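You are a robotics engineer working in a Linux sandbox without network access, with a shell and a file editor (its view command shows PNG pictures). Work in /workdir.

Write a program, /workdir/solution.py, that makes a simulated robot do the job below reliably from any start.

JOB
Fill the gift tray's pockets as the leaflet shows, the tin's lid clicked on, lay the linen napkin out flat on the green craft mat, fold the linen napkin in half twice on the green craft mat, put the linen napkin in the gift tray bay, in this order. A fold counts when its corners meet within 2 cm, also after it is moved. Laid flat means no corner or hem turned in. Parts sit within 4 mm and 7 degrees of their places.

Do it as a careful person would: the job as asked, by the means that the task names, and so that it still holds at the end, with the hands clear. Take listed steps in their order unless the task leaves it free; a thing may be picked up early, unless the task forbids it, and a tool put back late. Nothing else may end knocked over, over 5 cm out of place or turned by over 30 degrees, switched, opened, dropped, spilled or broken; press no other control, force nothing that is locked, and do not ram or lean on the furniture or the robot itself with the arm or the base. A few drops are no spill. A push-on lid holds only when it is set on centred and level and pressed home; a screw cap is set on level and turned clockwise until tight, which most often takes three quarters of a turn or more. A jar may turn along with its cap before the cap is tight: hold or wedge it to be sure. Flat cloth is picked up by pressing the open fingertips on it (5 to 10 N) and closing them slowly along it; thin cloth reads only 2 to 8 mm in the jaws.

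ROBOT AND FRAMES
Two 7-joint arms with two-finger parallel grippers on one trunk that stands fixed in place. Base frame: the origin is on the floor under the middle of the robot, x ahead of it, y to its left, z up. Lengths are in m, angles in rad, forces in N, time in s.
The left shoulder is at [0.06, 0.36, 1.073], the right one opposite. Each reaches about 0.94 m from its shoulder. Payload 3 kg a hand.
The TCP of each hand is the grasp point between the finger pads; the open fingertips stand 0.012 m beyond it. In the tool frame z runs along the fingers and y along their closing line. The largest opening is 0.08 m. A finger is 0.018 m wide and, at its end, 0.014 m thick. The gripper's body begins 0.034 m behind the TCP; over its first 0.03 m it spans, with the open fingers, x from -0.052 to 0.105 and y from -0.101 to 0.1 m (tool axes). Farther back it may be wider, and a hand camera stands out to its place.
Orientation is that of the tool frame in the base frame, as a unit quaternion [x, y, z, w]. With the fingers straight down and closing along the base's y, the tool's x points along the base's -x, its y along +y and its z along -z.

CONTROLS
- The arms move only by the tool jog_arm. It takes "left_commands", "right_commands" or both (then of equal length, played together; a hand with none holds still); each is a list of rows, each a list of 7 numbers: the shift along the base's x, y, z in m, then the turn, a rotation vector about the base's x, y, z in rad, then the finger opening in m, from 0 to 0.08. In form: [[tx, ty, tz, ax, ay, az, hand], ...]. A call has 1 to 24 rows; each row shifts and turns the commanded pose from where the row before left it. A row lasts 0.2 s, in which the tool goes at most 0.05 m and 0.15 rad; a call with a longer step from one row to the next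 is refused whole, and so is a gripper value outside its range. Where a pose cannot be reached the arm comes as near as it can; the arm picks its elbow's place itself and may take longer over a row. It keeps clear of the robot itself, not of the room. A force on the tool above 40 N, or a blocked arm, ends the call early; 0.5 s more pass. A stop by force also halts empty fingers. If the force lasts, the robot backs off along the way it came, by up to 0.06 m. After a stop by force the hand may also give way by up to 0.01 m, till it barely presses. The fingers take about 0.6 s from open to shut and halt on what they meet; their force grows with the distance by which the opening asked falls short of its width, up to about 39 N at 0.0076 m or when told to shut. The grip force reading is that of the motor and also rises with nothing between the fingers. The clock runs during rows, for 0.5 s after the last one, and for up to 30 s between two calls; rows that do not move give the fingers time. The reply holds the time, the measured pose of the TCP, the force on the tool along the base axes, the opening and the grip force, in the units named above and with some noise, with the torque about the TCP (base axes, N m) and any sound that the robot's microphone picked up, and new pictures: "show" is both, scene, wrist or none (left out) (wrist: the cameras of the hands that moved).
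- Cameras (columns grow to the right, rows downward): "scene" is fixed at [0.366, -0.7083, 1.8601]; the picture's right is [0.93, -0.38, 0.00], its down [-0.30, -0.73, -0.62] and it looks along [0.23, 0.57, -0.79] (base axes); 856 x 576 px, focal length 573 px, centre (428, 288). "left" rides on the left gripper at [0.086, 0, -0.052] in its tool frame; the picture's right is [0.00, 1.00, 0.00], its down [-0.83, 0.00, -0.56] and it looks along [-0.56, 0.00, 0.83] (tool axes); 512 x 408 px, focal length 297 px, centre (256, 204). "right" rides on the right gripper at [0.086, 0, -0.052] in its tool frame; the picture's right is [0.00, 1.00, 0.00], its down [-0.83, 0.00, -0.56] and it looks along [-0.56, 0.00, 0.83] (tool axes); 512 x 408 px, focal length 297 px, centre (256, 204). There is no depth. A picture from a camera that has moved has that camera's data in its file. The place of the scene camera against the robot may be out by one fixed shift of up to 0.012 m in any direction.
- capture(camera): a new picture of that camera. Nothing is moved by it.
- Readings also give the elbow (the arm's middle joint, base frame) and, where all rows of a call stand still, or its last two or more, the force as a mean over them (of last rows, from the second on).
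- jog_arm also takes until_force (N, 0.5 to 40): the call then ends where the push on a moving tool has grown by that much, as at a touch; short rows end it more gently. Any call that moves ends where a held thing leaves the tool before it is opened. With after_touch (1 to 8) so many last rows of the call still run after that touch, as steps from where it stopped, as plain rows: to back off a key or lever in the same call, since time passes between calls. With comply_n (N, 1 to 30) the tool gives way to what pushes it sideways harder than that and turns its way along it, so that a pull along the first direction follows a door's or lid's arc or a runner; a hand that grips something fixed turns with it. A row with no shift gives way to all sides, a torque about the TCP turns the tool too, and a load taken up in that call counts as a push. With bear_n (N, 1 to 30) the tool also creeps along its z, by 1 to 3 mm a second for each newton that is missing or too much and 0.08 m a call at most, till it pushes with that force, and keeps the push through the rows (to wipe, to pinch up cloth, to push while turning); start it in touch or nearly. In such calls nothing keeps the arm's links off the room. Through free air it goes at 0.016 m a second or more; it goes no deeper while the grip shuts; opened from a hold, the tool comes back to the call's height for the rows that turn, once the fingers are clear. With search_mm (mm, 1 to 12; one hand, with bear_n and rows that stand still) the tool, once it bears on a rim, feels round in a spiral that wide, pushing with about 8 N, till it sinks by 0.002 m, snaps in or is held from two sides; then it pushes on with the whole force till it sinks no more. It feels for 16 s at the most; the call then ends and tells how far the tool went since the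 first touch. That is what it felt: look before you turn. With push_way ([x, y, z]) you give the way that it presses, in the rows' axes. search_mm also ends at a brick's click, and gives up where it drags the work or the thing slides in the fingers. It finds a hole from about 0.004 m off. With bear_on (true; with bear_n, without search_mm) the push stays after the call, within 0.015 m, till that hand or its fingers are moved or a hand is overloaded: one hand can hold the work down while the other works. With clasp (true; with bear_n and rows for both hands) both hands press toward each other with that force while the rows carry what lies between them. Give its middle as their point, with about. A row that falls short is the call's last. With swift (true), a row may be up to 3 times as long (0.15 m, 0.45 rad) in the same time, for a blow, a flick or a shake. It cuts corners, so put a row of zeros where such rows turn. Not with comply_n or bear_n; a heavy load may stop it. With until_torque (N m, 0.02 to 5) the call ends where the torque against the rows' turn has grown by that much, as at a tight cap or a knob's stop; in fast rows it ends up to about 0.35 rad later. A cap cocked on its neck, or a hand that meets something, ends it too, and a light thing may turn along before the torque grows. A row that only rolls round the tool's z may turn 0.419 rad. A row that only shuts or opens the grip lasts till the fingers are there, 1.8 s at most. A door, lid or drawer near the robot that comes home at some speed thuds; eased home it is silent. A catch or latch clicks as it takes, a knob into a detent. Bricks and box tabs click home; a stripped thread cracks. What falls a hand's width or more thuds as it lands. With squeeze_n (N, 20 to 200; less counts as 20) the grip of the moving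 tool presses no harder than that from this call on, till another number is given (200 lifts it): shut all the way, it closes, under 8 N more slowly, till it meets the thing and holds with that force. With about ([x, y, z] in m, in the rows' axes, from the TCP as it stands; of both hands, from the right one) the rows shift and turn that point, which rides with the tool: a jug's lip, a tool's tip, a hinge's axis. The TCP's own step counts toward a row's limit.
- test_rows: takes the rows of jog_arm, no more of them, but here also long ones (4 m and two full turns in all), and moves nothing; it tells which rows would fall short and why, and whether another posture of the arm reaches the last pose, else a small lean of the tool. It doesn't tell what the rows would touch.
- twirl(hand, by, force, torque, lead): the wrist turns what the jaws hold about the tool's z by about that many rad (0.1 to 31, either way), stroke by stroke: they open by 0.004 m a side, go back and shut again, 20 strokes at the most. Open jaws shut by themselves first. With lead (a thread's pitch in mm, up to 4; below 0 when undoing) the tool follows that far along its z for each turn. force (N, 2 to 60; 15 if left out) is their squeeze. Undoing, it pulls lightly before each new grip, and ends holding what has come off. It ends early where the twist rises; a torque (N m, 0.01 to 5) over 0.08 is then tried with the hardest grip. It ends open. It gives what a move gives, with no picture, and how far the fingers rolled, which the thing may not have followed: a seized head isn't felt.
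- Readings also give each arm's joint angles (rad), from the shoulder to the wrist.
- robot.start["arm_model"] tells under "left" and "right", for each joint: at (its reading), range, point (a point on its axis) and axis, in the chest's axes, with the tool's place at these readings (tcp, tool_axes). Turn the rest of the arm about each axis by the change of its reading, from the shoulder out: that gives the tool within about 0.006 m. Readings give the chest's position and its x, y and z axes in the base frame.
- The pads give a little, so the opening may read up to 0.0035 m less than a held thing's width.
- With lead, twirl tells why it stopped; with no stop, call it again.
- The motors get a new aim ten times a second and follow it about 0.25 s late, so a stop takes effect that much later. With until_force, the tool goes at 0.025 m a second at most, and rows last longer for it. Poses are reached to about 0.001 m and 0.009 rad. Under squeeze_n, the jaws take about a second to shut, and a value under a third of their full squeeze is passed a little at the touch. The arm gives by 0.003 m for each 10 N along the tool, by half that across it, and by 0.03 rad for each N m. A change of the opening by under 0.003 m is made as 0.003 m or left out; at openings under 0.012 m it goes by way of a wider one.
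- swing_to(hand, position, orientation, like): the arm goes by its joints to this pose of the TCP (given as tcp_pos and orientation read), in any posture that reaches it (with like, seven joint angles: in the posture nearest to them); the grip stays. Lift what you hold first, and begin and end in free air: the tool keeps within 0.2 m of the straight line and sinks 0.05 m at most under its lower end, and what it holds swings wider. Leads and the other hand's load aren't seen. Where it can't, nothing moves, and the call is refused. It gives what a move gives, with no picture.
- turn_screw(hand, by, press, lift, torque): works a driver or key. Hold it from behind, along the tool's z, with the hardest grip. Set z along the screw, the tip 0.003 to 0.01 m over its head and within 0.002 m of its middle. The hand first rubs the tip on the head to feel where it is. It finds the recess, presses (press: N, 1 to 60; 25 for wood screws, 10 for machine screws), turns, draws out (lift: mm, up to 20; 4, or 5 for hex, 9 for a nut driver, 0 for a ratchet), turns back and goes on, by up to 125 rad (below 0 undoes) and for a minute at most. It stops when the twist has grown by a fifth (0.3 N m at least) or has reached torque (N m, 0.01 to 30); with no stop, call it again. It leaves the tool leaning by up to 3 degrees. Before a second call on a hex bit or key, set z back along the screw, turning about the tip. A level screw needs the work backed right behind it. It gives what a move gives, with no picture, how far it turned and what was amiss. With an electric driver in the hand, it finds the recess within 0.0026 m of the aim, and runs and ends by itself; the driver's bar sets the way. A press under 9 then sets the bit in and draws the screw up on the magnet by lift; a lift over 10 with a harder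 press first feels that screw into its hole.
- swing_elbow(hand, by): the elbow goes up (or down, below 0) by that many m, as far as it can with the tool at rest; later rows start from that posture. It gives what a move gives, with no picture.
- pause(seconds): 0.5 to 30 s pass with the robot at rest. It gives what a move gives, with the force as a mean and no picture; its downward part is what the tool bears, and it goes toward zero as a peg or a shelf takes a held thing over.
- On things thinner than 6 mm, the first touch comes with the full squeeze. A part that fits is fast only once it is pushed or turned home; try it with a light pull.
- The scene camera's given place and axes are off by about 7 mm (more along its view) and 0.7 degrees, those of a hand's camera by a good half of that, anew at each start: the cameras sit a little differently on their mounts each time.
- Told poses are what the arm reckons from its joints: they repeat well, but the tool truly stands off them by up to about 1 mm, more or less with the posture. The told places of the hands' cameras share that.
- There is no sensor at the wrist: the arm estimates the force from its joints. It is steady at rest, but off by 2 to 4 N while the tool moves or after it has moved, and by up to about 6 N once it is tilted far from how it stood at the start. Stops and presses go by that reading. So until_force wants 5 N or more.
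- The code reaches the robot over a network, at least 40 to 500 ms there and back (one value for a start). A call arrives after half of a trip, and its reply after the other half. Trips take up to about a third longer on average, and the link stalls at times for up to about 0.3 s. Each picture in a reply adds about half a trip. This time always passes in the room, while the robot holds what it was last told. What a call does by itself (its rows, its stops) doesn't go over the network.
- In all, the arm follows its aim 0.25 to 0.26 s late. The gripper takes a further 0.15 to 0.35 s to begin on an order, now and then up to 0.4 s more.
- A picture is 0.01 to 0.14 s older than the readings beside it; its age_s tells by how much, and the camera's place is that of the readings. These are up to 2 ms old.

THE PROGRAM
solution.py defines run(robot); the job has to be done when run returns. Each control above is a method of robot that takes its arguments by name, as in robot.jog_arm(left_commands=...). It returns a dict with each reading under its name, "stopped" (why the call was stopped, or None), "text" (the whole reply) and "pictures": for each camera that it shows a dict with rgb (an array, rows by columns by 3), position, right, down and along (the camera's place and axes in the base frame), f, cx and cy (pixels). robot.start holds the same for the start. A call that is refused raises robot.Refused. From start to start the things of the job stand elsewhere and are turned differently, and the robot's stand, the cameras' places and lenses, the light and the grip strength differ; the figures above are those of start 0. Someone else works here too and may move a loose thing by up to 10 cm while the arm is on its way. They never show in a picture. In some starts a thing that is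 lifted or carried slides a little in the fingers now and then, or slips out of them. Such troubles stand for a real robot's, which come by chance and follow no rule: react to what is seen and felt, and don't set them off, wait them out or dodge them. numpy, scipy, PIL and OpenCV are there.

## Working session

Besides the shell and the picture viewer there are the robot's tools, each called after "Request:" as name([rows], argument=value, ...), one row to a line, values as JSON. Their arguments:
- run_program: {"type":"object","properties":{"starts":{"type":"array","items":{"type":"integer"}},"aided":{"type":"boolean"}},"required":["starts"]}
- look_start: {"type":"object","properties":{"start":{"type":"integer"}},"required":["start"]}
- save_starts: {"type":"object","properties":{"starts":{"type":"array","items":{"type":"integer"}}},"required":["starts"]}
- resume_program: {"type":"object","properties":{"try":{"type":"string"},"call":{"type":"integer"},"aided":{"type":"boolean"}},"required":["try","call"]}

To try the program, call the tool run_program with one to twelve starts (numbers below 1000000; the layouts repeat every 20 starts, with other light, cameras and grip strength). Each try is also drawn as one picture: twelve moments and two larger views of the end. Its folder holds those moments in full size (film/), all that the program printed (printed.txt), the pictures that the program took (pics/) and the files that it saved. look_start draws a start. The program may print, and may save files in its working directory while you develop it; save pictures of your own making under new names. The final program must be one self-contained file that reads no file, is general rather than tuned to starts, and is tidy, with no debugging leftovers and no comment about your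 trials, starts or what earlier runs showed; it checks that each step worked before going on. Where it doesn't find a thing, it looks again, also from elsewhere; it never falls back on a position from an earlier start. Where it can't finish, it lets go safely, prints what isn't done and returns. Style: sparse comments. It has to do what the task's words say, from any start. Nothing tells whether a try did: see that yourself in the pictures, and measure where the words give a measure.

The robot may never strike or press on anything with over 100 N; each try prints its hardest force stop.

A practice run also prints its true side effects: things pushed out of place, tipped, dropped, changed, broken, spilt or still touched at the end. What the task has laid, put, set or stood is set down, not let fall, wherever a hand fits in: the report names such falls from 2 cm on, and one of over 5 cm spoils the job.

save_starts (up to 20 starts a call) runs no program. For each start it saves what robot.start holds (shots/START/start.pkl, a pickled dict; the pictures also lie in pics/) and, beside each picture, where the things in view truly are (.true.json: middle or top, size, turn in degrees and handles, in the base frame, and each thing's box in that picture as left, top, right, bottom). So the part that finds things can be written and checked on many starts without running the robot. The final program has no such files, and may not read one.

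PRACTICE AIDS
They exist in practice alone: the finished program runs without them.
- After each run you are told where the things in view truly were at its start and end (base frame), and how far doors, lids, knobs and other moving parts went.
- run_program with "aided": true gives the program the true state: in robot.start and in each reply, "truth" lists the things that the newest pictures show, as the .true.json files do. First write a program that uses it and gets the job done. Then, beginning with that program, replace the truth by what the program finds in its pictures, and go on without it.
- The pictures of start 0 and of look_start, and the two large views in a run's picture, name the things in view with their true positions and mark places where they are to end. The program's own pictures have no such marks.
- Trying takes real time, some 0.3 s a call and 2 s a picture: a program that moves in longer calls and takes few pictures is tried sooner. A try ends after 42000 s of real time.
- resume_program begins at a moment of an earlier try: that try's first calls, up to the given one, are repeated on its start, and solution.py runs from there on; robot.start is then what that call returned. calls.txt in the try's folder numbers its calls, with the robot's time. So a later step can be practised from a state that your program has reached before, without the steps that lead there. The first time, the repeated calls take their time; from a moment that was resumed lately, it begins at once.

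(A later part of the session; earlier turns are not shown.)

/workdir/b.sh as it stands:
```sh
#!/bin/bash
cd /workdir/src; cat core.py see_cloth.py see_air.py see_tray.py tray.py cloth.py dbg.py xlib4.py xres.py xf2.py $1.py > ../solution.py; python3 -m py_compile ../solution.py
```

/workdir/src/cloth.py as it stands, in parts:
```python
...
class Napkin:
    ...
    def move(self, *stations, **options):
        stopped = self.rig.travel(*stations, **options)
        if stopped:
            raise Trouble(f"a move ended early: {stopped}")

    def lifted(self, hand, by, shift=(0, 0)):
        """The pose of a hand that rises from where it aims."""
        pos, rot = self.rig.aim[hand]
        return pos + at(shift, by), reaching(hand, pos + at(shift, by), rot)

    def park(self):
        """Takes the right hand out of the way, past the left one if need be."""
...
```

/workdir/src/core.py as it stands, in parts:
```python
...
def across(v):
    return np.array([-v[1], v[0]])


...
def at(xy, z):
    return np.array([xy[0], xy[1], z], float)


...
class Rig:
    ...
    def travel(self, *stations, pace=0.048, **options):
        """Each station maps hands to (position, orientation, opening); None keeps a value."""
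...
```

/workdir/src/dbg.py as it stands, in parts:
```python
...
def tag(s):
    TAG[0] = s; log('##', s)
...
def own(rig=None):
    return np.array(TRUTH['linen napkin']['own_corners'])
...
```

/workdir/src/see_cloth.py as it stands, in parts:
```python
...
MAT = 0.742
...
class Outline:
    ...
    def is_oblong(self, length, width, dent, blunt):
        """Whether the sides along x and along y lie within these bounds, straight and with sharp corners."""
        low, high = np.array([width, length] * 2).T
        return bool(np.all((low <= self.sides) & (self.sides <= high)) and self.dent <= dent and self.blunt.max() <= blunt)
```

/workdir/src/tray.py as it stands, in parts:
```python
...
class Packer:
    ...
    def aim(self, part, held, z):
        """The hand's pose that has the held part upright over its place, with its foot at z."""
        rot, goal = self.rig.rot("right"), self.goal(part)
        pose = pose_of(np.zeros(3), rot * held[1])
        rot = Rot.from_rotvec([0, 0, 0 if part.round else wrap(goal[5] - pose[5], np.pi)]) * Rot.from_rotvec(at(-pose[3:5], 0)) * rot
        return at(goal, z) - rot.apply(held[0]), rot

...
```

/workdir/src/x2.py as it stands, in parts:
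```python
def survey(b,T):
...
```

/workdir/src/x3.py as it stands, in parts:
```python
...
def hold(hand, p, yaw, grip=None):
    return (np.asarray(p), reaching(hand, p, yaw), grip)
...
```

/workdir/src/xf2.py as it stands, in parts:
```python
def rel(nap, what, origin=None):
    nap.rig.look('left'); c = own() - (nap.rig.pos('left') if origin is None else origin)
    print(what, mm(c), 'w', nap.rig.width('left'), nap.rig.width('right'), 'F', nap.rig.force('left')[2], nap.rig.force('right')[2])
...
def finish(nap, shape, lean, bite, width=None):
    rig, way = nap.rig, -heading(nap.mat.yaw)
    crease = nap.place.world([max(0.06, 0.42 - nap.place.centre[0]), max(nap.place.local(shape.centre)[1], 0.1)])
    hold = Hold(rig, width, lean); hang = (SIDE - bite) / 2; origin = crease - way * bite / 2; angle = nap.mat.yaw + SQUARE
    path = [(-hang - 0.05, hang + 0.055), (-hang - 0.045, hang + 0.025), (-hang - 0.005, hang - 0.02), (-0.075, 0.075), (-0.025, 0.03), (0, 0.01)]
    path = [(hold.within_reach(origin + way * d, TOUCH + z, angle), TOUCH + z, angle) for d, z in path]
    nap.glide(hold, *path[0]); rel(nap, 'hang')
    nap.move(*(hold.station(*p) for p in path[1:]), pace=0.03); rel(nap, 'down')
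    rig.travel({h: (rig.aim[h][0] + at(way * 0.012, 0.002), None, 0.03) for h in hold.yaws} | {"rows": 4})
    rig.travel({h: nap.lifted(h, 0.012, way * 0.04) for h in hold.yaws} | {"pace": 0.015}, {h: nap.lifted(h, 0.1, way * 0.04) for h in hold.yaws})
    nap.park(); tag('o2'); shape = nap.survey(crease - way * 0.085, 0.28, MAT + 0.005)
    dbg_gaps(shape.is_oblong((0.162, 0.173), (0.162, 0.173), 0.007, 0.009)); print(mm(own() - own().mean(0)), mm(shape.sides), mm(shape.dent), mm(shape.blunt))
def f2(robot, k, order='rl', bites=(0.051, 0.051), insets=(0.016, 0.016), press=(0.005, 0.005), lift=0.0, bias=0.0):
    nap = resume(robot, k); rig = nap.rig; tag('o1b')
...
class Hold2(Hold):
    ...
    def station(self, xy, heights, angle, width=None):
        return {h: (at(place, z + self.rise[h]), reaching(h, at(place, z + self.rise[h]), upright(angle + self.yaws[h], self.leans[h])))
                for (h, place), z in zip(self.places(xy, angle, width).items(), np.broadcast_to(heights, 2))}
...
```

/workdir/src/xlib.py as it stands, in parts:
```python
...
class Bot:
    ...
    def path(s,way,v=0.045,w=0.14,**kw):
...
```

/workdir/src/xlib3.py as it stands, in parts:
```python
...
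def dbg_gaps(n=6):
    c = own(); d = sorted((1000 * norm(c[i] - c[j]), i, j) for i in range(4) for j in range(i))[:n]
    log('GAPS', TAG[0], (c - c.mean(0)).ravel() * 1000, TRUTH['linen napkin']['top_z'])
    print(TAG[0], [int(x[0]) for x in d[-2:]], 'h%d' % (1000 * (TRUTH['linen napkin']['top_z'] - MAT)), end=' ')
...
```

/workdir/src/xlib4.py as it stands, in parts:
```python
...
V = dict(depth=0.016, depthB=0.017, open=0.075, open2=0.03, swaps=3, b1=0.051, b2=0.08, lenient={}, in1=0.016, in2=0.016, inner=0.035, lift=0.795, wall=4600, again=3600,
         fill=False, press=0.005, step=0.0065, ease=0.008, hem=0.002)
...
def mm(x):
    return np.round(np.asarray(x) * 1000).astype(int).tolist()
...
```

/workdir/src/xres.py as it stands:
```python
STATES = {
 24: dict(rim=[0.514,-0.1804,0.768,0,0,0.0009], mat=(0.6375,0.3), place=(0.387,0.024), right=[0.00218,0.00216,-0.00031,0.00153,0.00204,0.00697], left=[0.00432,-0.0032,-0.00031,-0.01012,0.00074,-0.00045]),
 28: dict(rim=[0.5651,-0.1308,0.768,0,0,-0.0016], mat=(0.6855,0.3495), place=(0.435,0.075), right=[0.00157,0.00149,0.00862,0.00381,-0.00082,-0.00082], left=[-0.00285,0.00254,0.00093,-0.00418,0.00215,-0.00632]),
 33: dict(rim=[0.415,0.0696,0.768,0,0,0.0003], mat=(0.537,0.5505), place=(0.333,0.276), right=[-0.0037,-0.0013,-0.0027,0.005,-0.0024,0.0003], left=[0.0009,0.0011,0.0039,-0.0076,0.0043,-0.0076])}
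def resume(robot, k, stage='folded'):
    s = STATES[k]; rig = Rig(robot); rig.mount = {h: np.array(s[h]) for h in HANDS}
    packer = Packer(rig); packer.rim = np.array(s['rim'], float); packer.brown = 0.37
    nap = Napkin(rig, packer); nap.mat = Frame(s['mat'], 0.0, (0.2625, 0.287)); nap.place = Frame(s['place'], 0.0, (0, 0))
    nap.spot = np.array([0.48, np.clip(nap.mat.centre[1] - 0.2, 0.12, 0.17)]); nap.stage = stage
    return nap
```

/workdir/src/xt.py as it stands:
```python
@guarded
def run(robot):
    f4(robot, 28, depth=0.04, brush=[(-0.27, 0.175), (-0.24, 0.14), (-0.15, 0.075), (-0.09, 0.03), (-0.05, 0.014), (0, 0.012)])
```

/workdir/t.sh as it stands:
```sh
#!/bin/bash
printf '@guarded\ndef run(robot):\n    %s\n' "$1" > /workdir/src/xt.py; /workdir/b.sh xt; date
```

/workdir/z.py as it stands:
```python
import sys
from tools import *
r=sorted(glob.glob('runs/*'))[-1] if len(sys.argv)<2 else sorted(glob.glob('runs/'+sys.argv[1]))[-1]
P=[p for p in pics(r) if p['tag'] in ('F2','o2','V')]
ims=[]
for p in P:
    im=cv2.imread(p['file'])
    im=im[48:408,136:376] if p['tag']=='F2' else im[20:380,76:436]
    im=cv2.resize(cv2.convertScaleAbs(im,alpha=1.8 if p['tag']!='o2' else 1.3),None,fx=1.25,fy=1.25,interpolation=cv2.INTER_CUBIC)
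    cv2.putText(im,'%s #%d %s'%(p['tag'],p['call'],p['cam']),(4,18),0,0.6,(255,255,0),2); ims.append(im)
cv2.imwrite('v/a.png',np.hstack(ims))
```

View /workdir/v/a.png

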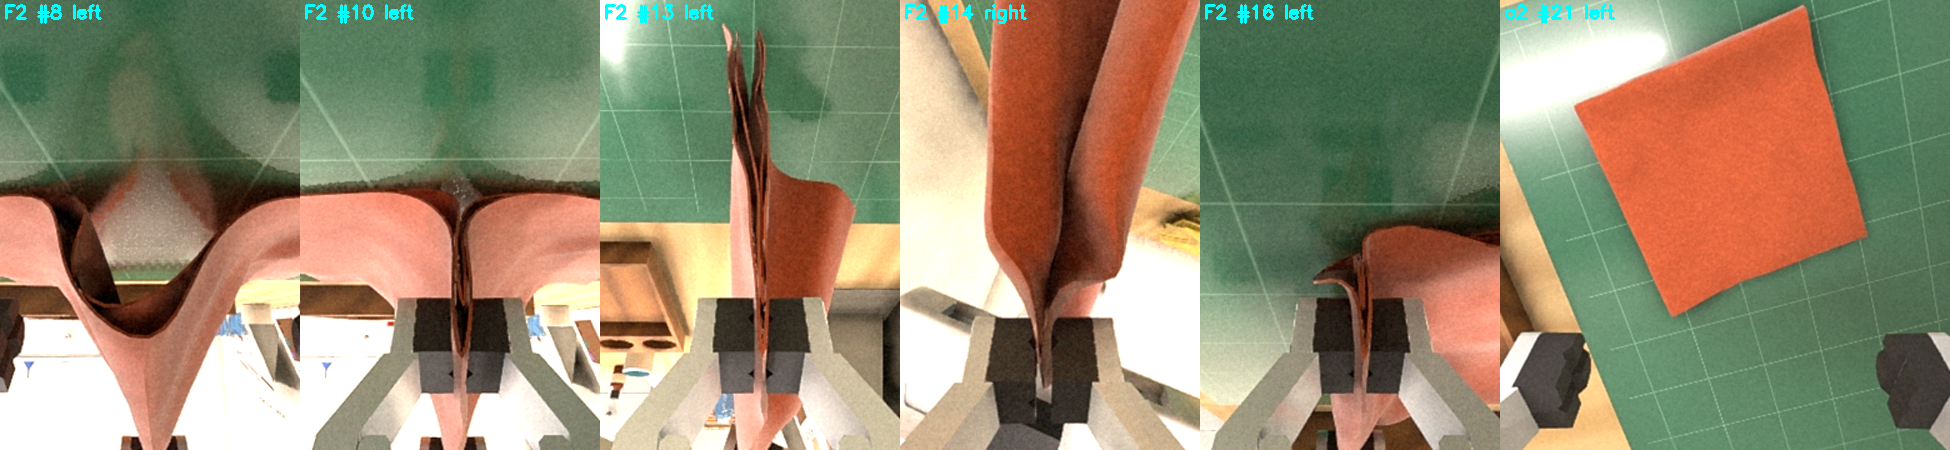

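```bash
cd /workdir; python3 - <<'E'
s=open('src/xf2.py').read()
s=s.replace("""    nap.move(*(hold.station(*p) for p in path[1:]), pace=0.03); rel(nap, 'down')
    rig.travel({h: (rig.aim[h][0] + at(way * 0.012, 0.002), None, 0.03) for h in hold.yaws} | {"rows": 4})
    rig.travel({h: nap.lifted(h, 0.012, way * 0.04) for h in hold.yaws} | {"pace": 0.015}, {h: nap.lifted(h, 0.1, way * 0.04) for h in hold.yaws})
    nap.park(); tag('o2'); shape = nap.survey(crease - way * 0.085, 0.28, MAT + 0.005)
    dbg_gaps(shape.is_oblong((0.162, 0.173), (0.162, 0.173), 0.007, 0.009)); print(mm(own() - own().mean(0)), mm(shape.sides), mm(shape.dent), mm(shape.blunt))
def f4(""","""    axis = at(across(way), 0); S = []
    for i, p in enumerate(path[1:]):
        r = np.radians(V.get('roll', 0)) * min(1, (i + 1) / 2)
        S.append({h: (pos, Rot.from_rotvec(axis * r) * rot) for h, (pos, rot) in hold.station(*p).items()})
    if V.get('steps'):
        for st in S: nap.move(st, pace=0.03); rel(nap, 'down')
    else: nap.move(*S, pace=0.03); rel(nap, 'down')
    rig.travel({h: (rig.aim[h][0] + at(way * V.get('ahead', 0.012), 0.002), None, 0.03) for h in hold.yaws} | {"rows": 4})
    rig.travel({h: nap.lifted(h, 0.012, way * 0.04) for h in hold.yaws} | {"pace": 0.015}, {h: nap.lifted(h, 0.1, way * 0.04) for h in hold.yaws})
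    nap.park(); tag('o2'); shape = nap.survey(crease - way * 0.085, 0.28, MAT + 0.005)
    dbg_gaps(shape.is_oblong((0.162, 0.173), (0.162, 0.173), 0.007, 0.009)); print(mm(own() - own().mean(0)), mm(shape.sides), mm(shape.dent), mm(shape.blunt))
def f4(""")
open('src/xf2.py','w').write(s)
E
./t.sh "V.update(roll=25, steps=1); f4(robot, 28, depth=0.04, brush=[(-0.22, 0.175), (-0.19, 0.14), (-0.10, 0.08), (-0.04, 0.045), (0, 0.028)])"
python3 -c "
from scipy.spatial.transform import Rotation as R; import numpy as np
way=np.array([-1,0]); axis=np.array([-way[1],way[0],0]); print(R.from_rotvec(axis*0.4).apply([0,0,-1]))"
```

```text
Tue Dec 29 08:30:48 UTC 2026
[ 0.38941834  0.         -0.92106099]
```

Request:
resume_program(try="039_start28", call=138, aided=true)

```text
start 28: the program ran to its end; ended at 344 s after 28 calls; force stops 0; side effects: none; picture: runs/049_start28/film.png
truly, at the start (base frame, m): votive cup middle [0.778, -0.318, 0.757], turned 174.0 degrees; candle tin middle [0.584, -0.365, 0.76], turned -40.0 degrees; sealed scent vial middle [0.519, -0.469, 0.771], turned 91.0 degrees; matchbox middle [0.461, -0.464, 0.758], turned -105.0 degrees; votive candle middle [0.711, -0.451, 0.765], turned -81.0 degrees; tin lid middle [0.48, -0.34, 0.746], turned 174.0 degrees; linen napkin middle [0.776, -0.065, 0.762], its own corners [[0.731, -0.162, 0.745], [0.84, -0.106, 0.741], [0.839, -0.085, 0.75], [0.679, 0.0, 0.756]], 22% lying open; green craft mat top [0.685, 0.35, 0.742], turned -90.0 degrees; gift tray bay top [0.565, -0.093, 0.745], turned -90.0 degrees; wooden gift tray middle [0.565, -0.13, 0.754], turned -90.0 degrees; gift set leaflet middle [0.925, -0.302, 0.883], turned -90.0 degrees; blue flower glass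 middle [0.665, -0.625, 0.77], turned -90.0 degrees; blue flower glass middle [0.755, -0.625, 0.77], turned -90.0 degrees
truly, at the end (base frame, m): votive cup middle [0.778, -0.318, 0.757], turned 174.0 degrees; candle tin middle [0.584, -0.365, 0.76], turned -40.0 degrees; sealed scent vial middle [0.519, -0.469, 0.771], turned 91.0 degrees; matchbox middle [0.461, -0.464, 0.758], turned -105.0 degrees; votive candle middle [0.711, -0.451, 0.765], turned -81.0 degrees; tin lid middle [0.48, -0.34, 0.746], turned 174.0 degrees; linen napkin middle [0.574, 0.218, 0.746], its own corners [[0.651, 0.307, 0.743], [0.651, 0.298, 0.743], [0.654, 0.295, 0.743], [0.641, 0.3, 0.743]], 26% lying open; green craft mat top [0.685, 0.35, 0.742], turned -90.0 degrees; gift tray bay top [0.565, -0.093, 0.745], turned -90.0 degrees; blue flower glass middle [0.665, -0.625, 0.77], turned -90.0 degrees; wooden gift tray middle [0.565, -0.13, 0.754], turned -90.0 degrees; blue flower glass middle [0.635, -0.71, 0.77], turned -90.0 degrees
tent [[145, 46, 1], [138, 46, 1], [-140, 43, 1], [-141, 48, 3]] w 0.075 0.0042 F 2.1 -1.0
take [[133, 53, 1], [127, 52, 1], [-125, 52, 1], [-124, 58, 3]] w 0.0031 0.0042 F 0.1 -1.1
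width 0.12536706106469916 {'left': 0.0, 'right': np.float64(0.015300000000000091)} [-4.   2.8 -0.8] [-0.8 -0.7  0.8]
hang [[9, 16, -156], [7, 11, -157], [-7, 9, -163], [-11, 17, -155]] w 0.0031 0.0042 F -0.6 -0.4
down [[27, 18, -151], [18, 14, -151], [15, 14, -151], [2, 20, -151]] w 0.0031 0.0042 F 2.2 -0.9
down [[108, 26, -92], [101, 17, -92], [103, 15, -92], [89, 20, -92]] w 0.0031 0.0042 F -0.5 -0.1
down [[131, 31, -56], [131, 22, -56], [134, 19, -56], [120, 24, -56]] w 0.0031 0.0042 F 0.5 -0.6
down [[138, 35, -40], [138, 26, -40], [141, 23, -40], [128, 27, -40]] w 0.0031 0.0042 F 2.9 -0.1
o2:13+ [[2, 7, 0], [2, -2, 0], [5, -5, 0], [-8, 0, 0]] [173, 173, 170, 166] 6 [2, 1, 2, 1]
```

```bash
cd /workdir; python3 z.py
```

```text
(no output)
```

View /workdir/v/a.png

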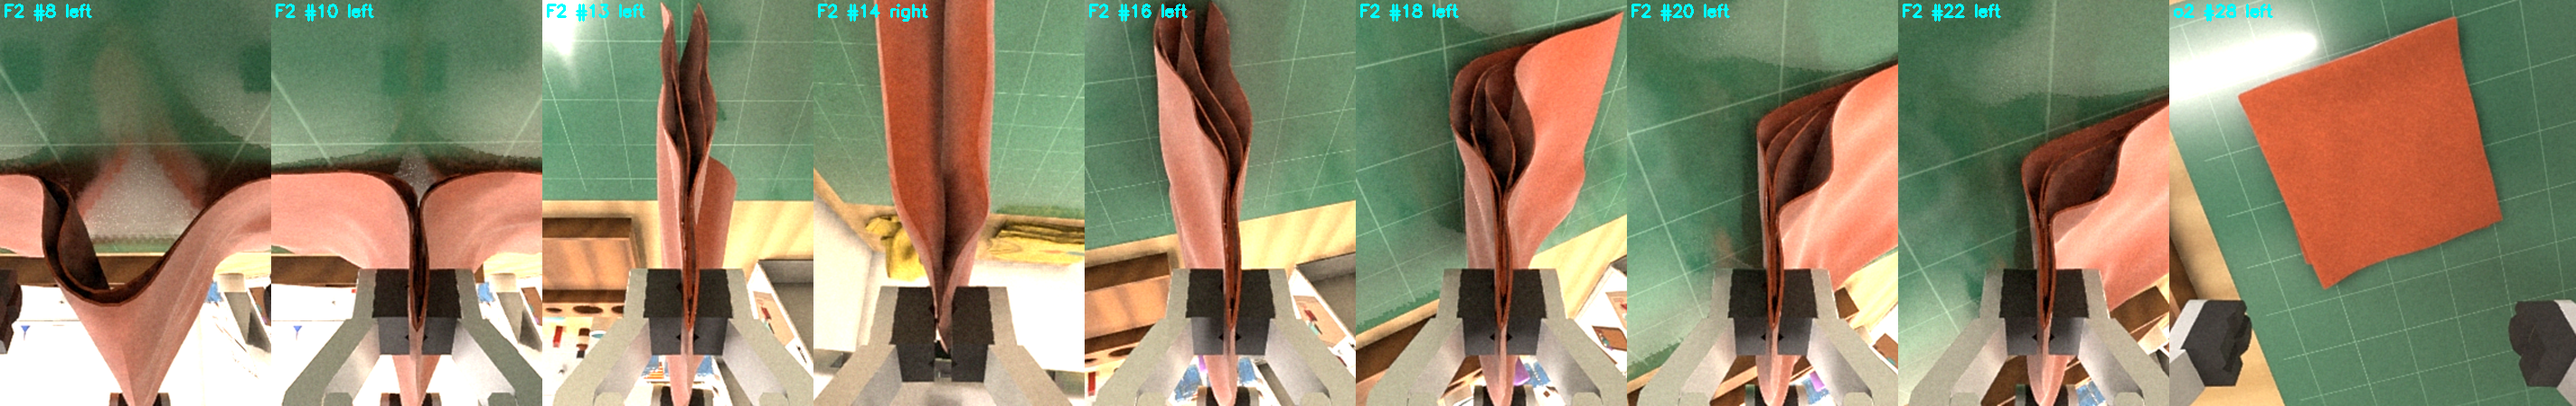

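```bash
cd /workdir; grep -h -E "GAPS o1" runs/039_*/log.txt; ./t.sh "V.update(roll=30); f4(robot, 28, H=0.095, lean_r=12, y=0.066, z=0.044, turn=21, depth=0.04, brush=[(-0.22, 0.175), (-0.19, 0.14), (-0.10, 0.08), (-0.04, 0.045), (0, 0.028)])"
```

```text
GAPS o1 32 True [[7, -172, -1], [-15, -148, -1], [1, 160, -1], [5, 160, 4]] 18
GAPS o1b 32 True [[171, 4, -1], [148, -19, -1], [-160, 6, -1], [-160, 10, 3]] 15
GAPS o1 7 True [[3, -170, -1], [1, -166, -1], [-5, 169, -1], [1, 167, 3]] 14
GAPS o1b 6 True [[169, -5, -1], [165, -6, -1], [-168, 3, -1], [-166, 8, 3]] 12
GAPS o1 8 True [[3, -170, 0], [4, 167, 1], [-4, 169, -1], [-1, -166, -1]] 15
GAPS o1b 7 True [[170, -4, 0], [-166, 9, 1], [-168, 2, -1], [165, -8, -1]] 12
GAPS o1 9 True [[0, -164, -4], [-5, 166, 2], [4, 167, 3], [1, -169, -1]] 13
GAPS o1b 7 True [[163, -7, -4], [-165, 3, 1], [-166, 10, 3], [169, -6, -1]] 10
GAPS o1 6 True [[3, -170, -1], [1, -164, -1], [-5, 167, -1], [1, 167, 1]] 14
GAPS o1b 7 True [[169, -5, -1], [162, -6, -1], [-166, 3, -1], [-166, 9, 1]] 13
GAPS o1 6 True [[0, 169, 0], [-2, -165, 0], [0, -171, 2], [2, 166, 0]] 6
GAPS o1b 6 True [[-168, 7, 0], [164, -9, 0], [170, -7, 2], [-165, 9, 0]] 6
GAPS o1 6 True [[3, -170, 1], [1, 167, 0], [-5, 168, 0], [2, -164, 0]] 15
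GAPS o1b 6 True [[169, 1, 1], [-166, 3, 0], [-167, -3, 0], [163, 0, 0]] 5
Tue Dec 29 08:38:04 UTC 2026
```

Request:
resume_program(try="039_start28", call=138, aided=true)

```text
start 28: the program ran to its end; ended at 336 s after 21 calls; force stops 0; side effects: none; picture: runs/050_start28/film.png
truly, at the start (base frame, m): votive cup middle [0.778, -0.318, 0.757], turned 174.0 degrees; candle tin middle [0.584, -0.365, 0.76], turned -40.0 degrees; sealed scent vial middle [0.519, -0.469, 0.771], turned 91.0 degrees; matchbox middle [0.461, -0.464, 0.758], turned -105.0 degrees; votive candle middle [0.711, -0.451, 0.765], turned -81.0 degrees; tin lid middle [0.48, -0.34, 0.746], turned 174.0 degrees; linen napkin middle [0.776, -0.065, 0.762], its own corners [[0.731, -0.162, 0.745], [0.84, -0.106, 0.741], [0.839, -0.085, 0.75], [0.679, 0.0, 0.756]], 22% lying open; green craft mat top [0.685, 0.35, 0.742], turned -90.0 degrees; gift tray bay top [0.565, -0.093, 0.745], turned -90.0 degrees; wooden gift tray middle [0.565, -0.13, 0.754], turned -90.0 degrees; gift set leaflet middle [0.925, -0.302, 0.883], turned -90.0 degrees; blue flower glass middle [0.665, -0.625, 0.77], turned -90.0 degrees; blue flower glass middle [0.755, -0.625, 0.77], turned -90.0 degrees
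truly, at the end (base frame, m): votive cup middle [0.778, -0.318, 0.757], turned 174.0 degrees; candle tin middle [0.584, -0.365, 0.76], turned -40.0 degrees; sealed scent vial middle [0.519, -0.469, 0.771], turned 91.0 degrees; matchbox middle [0.461, -0.464, 0.758], turned -105.0 degrees; votive candle middle [0.711, -0.451, 0.765], turned -81.0 degrees; tin lid middle [0.48, -0.34, 0.746], turned 174.0 degrees; linen napkin middle [0.567, 0.216, 0.745], its own corners [[0.645, 0.302, 0.743], [0.649, 0.293, 0.743], [0.647, 0.294, 0.743], [0.632, 0.298, 0.743]], 26% lying open; green craft mat top [0.685, 0.35, 0.742], turned -90.0 degrees; gift tray bay top [0.565, -0.093, 0.745], turned -90.0 degrees; blue flower glass middle [0.665, -0.625, 0.77], turned -90.0 degrees; wooden gift tray middle [0.565, -0.13, 0.754], turned -90.0 degrees; blue flower glass middle [0.635, -0.71, 0.77], turned -90.0 degrees
tent [[141, 43, 1], [134, 44, 1], [-133, 40, 1], [-133, 45, 3]] w 0.075 0.0045 F 1.0 0.8
take [[129, 48, 1], [122, 48, 1], [-120, 46, 1], [-120, 52, 3]] w 0.0031 0.0045 F 2.0 0.7
width 0.11853075550252772 {'left': 0.0, 'right': np.float64(0.02310000000000001)} [-3.4  2.2 -0.5] [-0.2 -0.5 -0.7]
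hang [[5, 14, -151], [4, 11, -152], [-7, 11, -157], [-10, 17, -148]] w 0.0031 0.0045 F -0.6 1.1
down [[133, 33, -39], [137, 24, -39], [135, 25, -39], [120, 29, -39]] w 0.0031 0.0042 F 2.7 -1.2
o2:17+ [[2, 5, 0], [6, -4, 0], [4, -3, 0], [-11, 1, 0]] [170, 172, 170, 171] 5 [1, 1, 5, 1]
```

```bash
cd /workdir; python3 z.py
```

```text
(no output)
```

View /workdir/v/a.png

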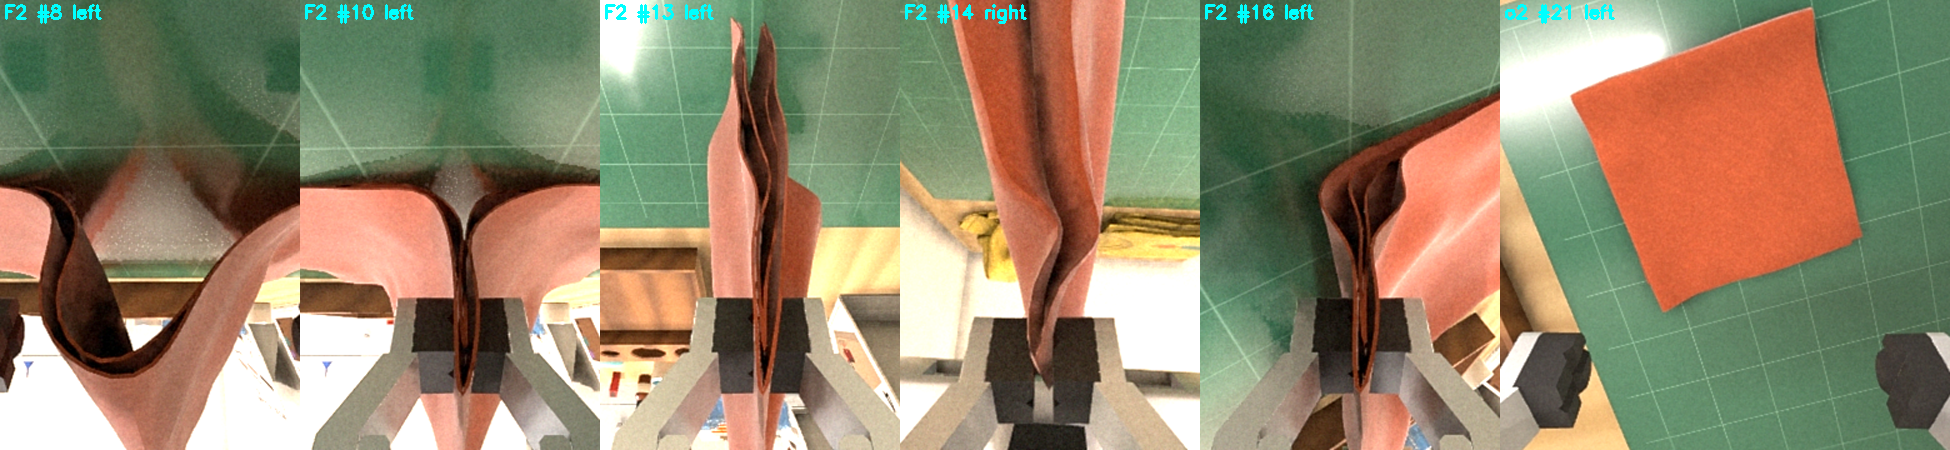

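```bash
cd /workdir; ls; ls src; wc -l src/*.py; cat b.sh t.sh
```

```text
__pycache__
an1.py
an10.py
an11.py
an12.py
an13.py
an14.py
an15.py
an16.py
an17.py
an18.py
an19.py
an2.py
an20.py
an3.py
an4.py
an5.py
an6.py
an7.py
an8.py
an9.py
b.sh
kin.py
lg.sh
mock.py
mockdir
mont.py
pics
runs
shots
solution.py
src
start0
t.sh
t_col.py
t_col2.py
t_cone.py
t_dbg.py
t_dim.py
t_dim2.py
t_flap.py
t_geo.py
t_kin.py
t_m.py
t_out.py
t_p.py
t_see.py
t_tip.py
tools.py
v
z.py
z2.py
cloth.py
cloth_old.py
cloth_v2.py
cloth_v3.py
cloth_v4.py
cloth_v5.py
cloth_v6.py
cloth_v7.py
cloth_v8.py
core.py
dbg.py
see_air.py
see_cloth.py
see_cloth_v4.py
see_cloth_v7.py
see_tray.py
tray.py
x0.py
x1.py
x10.py
x11.py
x12.py
x13.py
x14.py
x15.py
x16.py
x17.py
x18.py
x19.py
x2.py
x20.py
x21.py
x22.py
x23.py
x24.py
x25.py
x26.py
x27.py
x3.py
x4.py
x5.py
x6.py
x7.py
x8.py
x9.py
xc.py
xf2.py
xlib.py
xlib2.py
xlib3.py
xlib4.py
xres.py
xt.py
   626 src/cloth.py
   291 src/cloth_old.py
   383 src/cloth_v2.py
   436 src/cloth_v3.py
   471 src/cloth_v4.py
   478 src/cloth_v5.py
   515 src/cloth_v6.py
   532 src/cloth_v7.py
   615 src/cloth_v8.py
   283 src/core.py
    49 src/dbg.py
   112 src/see_air.py
   123 src/see_cloth.py
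   147 src/see_cloth_v4.py
   116 src/see_cloth_v7.py
   198 src/see_tray.py
   321 src/tray.py
    46 src/x0.py
    23 src/x1.py
    64 src/x10.py
    25 src/x11.py
    23 src/x12.py
    51 src/x13.py
    13 src/x14.py
    21 src/x15.py
    16 src/x16.py
    70 src/x17.py
    30 src/x18.py
    12 src/x19.py
    49 src/x2.py
     4 src/x20.py
    77 src/x21.py
     6 src/x22.py
     6 src/x23.py
    30 src/x24.py
     4 src/x25.py
     4 src/x26.py
    28 src/x27.py
   105 src/x3.py
    34 src/x4.py
    25 src/x5.py
     7 src/x6.py
    57 src/x7.py
    44 src/x8.py
    37 src/x9.py
    52 src/xc.py
   135 src/xf2.py
    61 src/xlib.py
    92 src/xlib2.py
    66 src/xlib3.py
    60 src/xlib4.py
    10 src/xres.py
     3 src/xt.py
  7086 total
#!/bin/bash
cd /workdir/src; cat core.py see_cloth.py see_air.py see_tray.py tray.py cloth.py dbg.py xlib4.py xres.py xf2.py $1.py > ../solution.py; python3 -m py_compile ../solution.py
#!/bin/bash
printf '@guarded\ndef run(robot):\n    %s\n' "$1" > /workdir/src/xt.py; /workdir/b.sh xt; date
```

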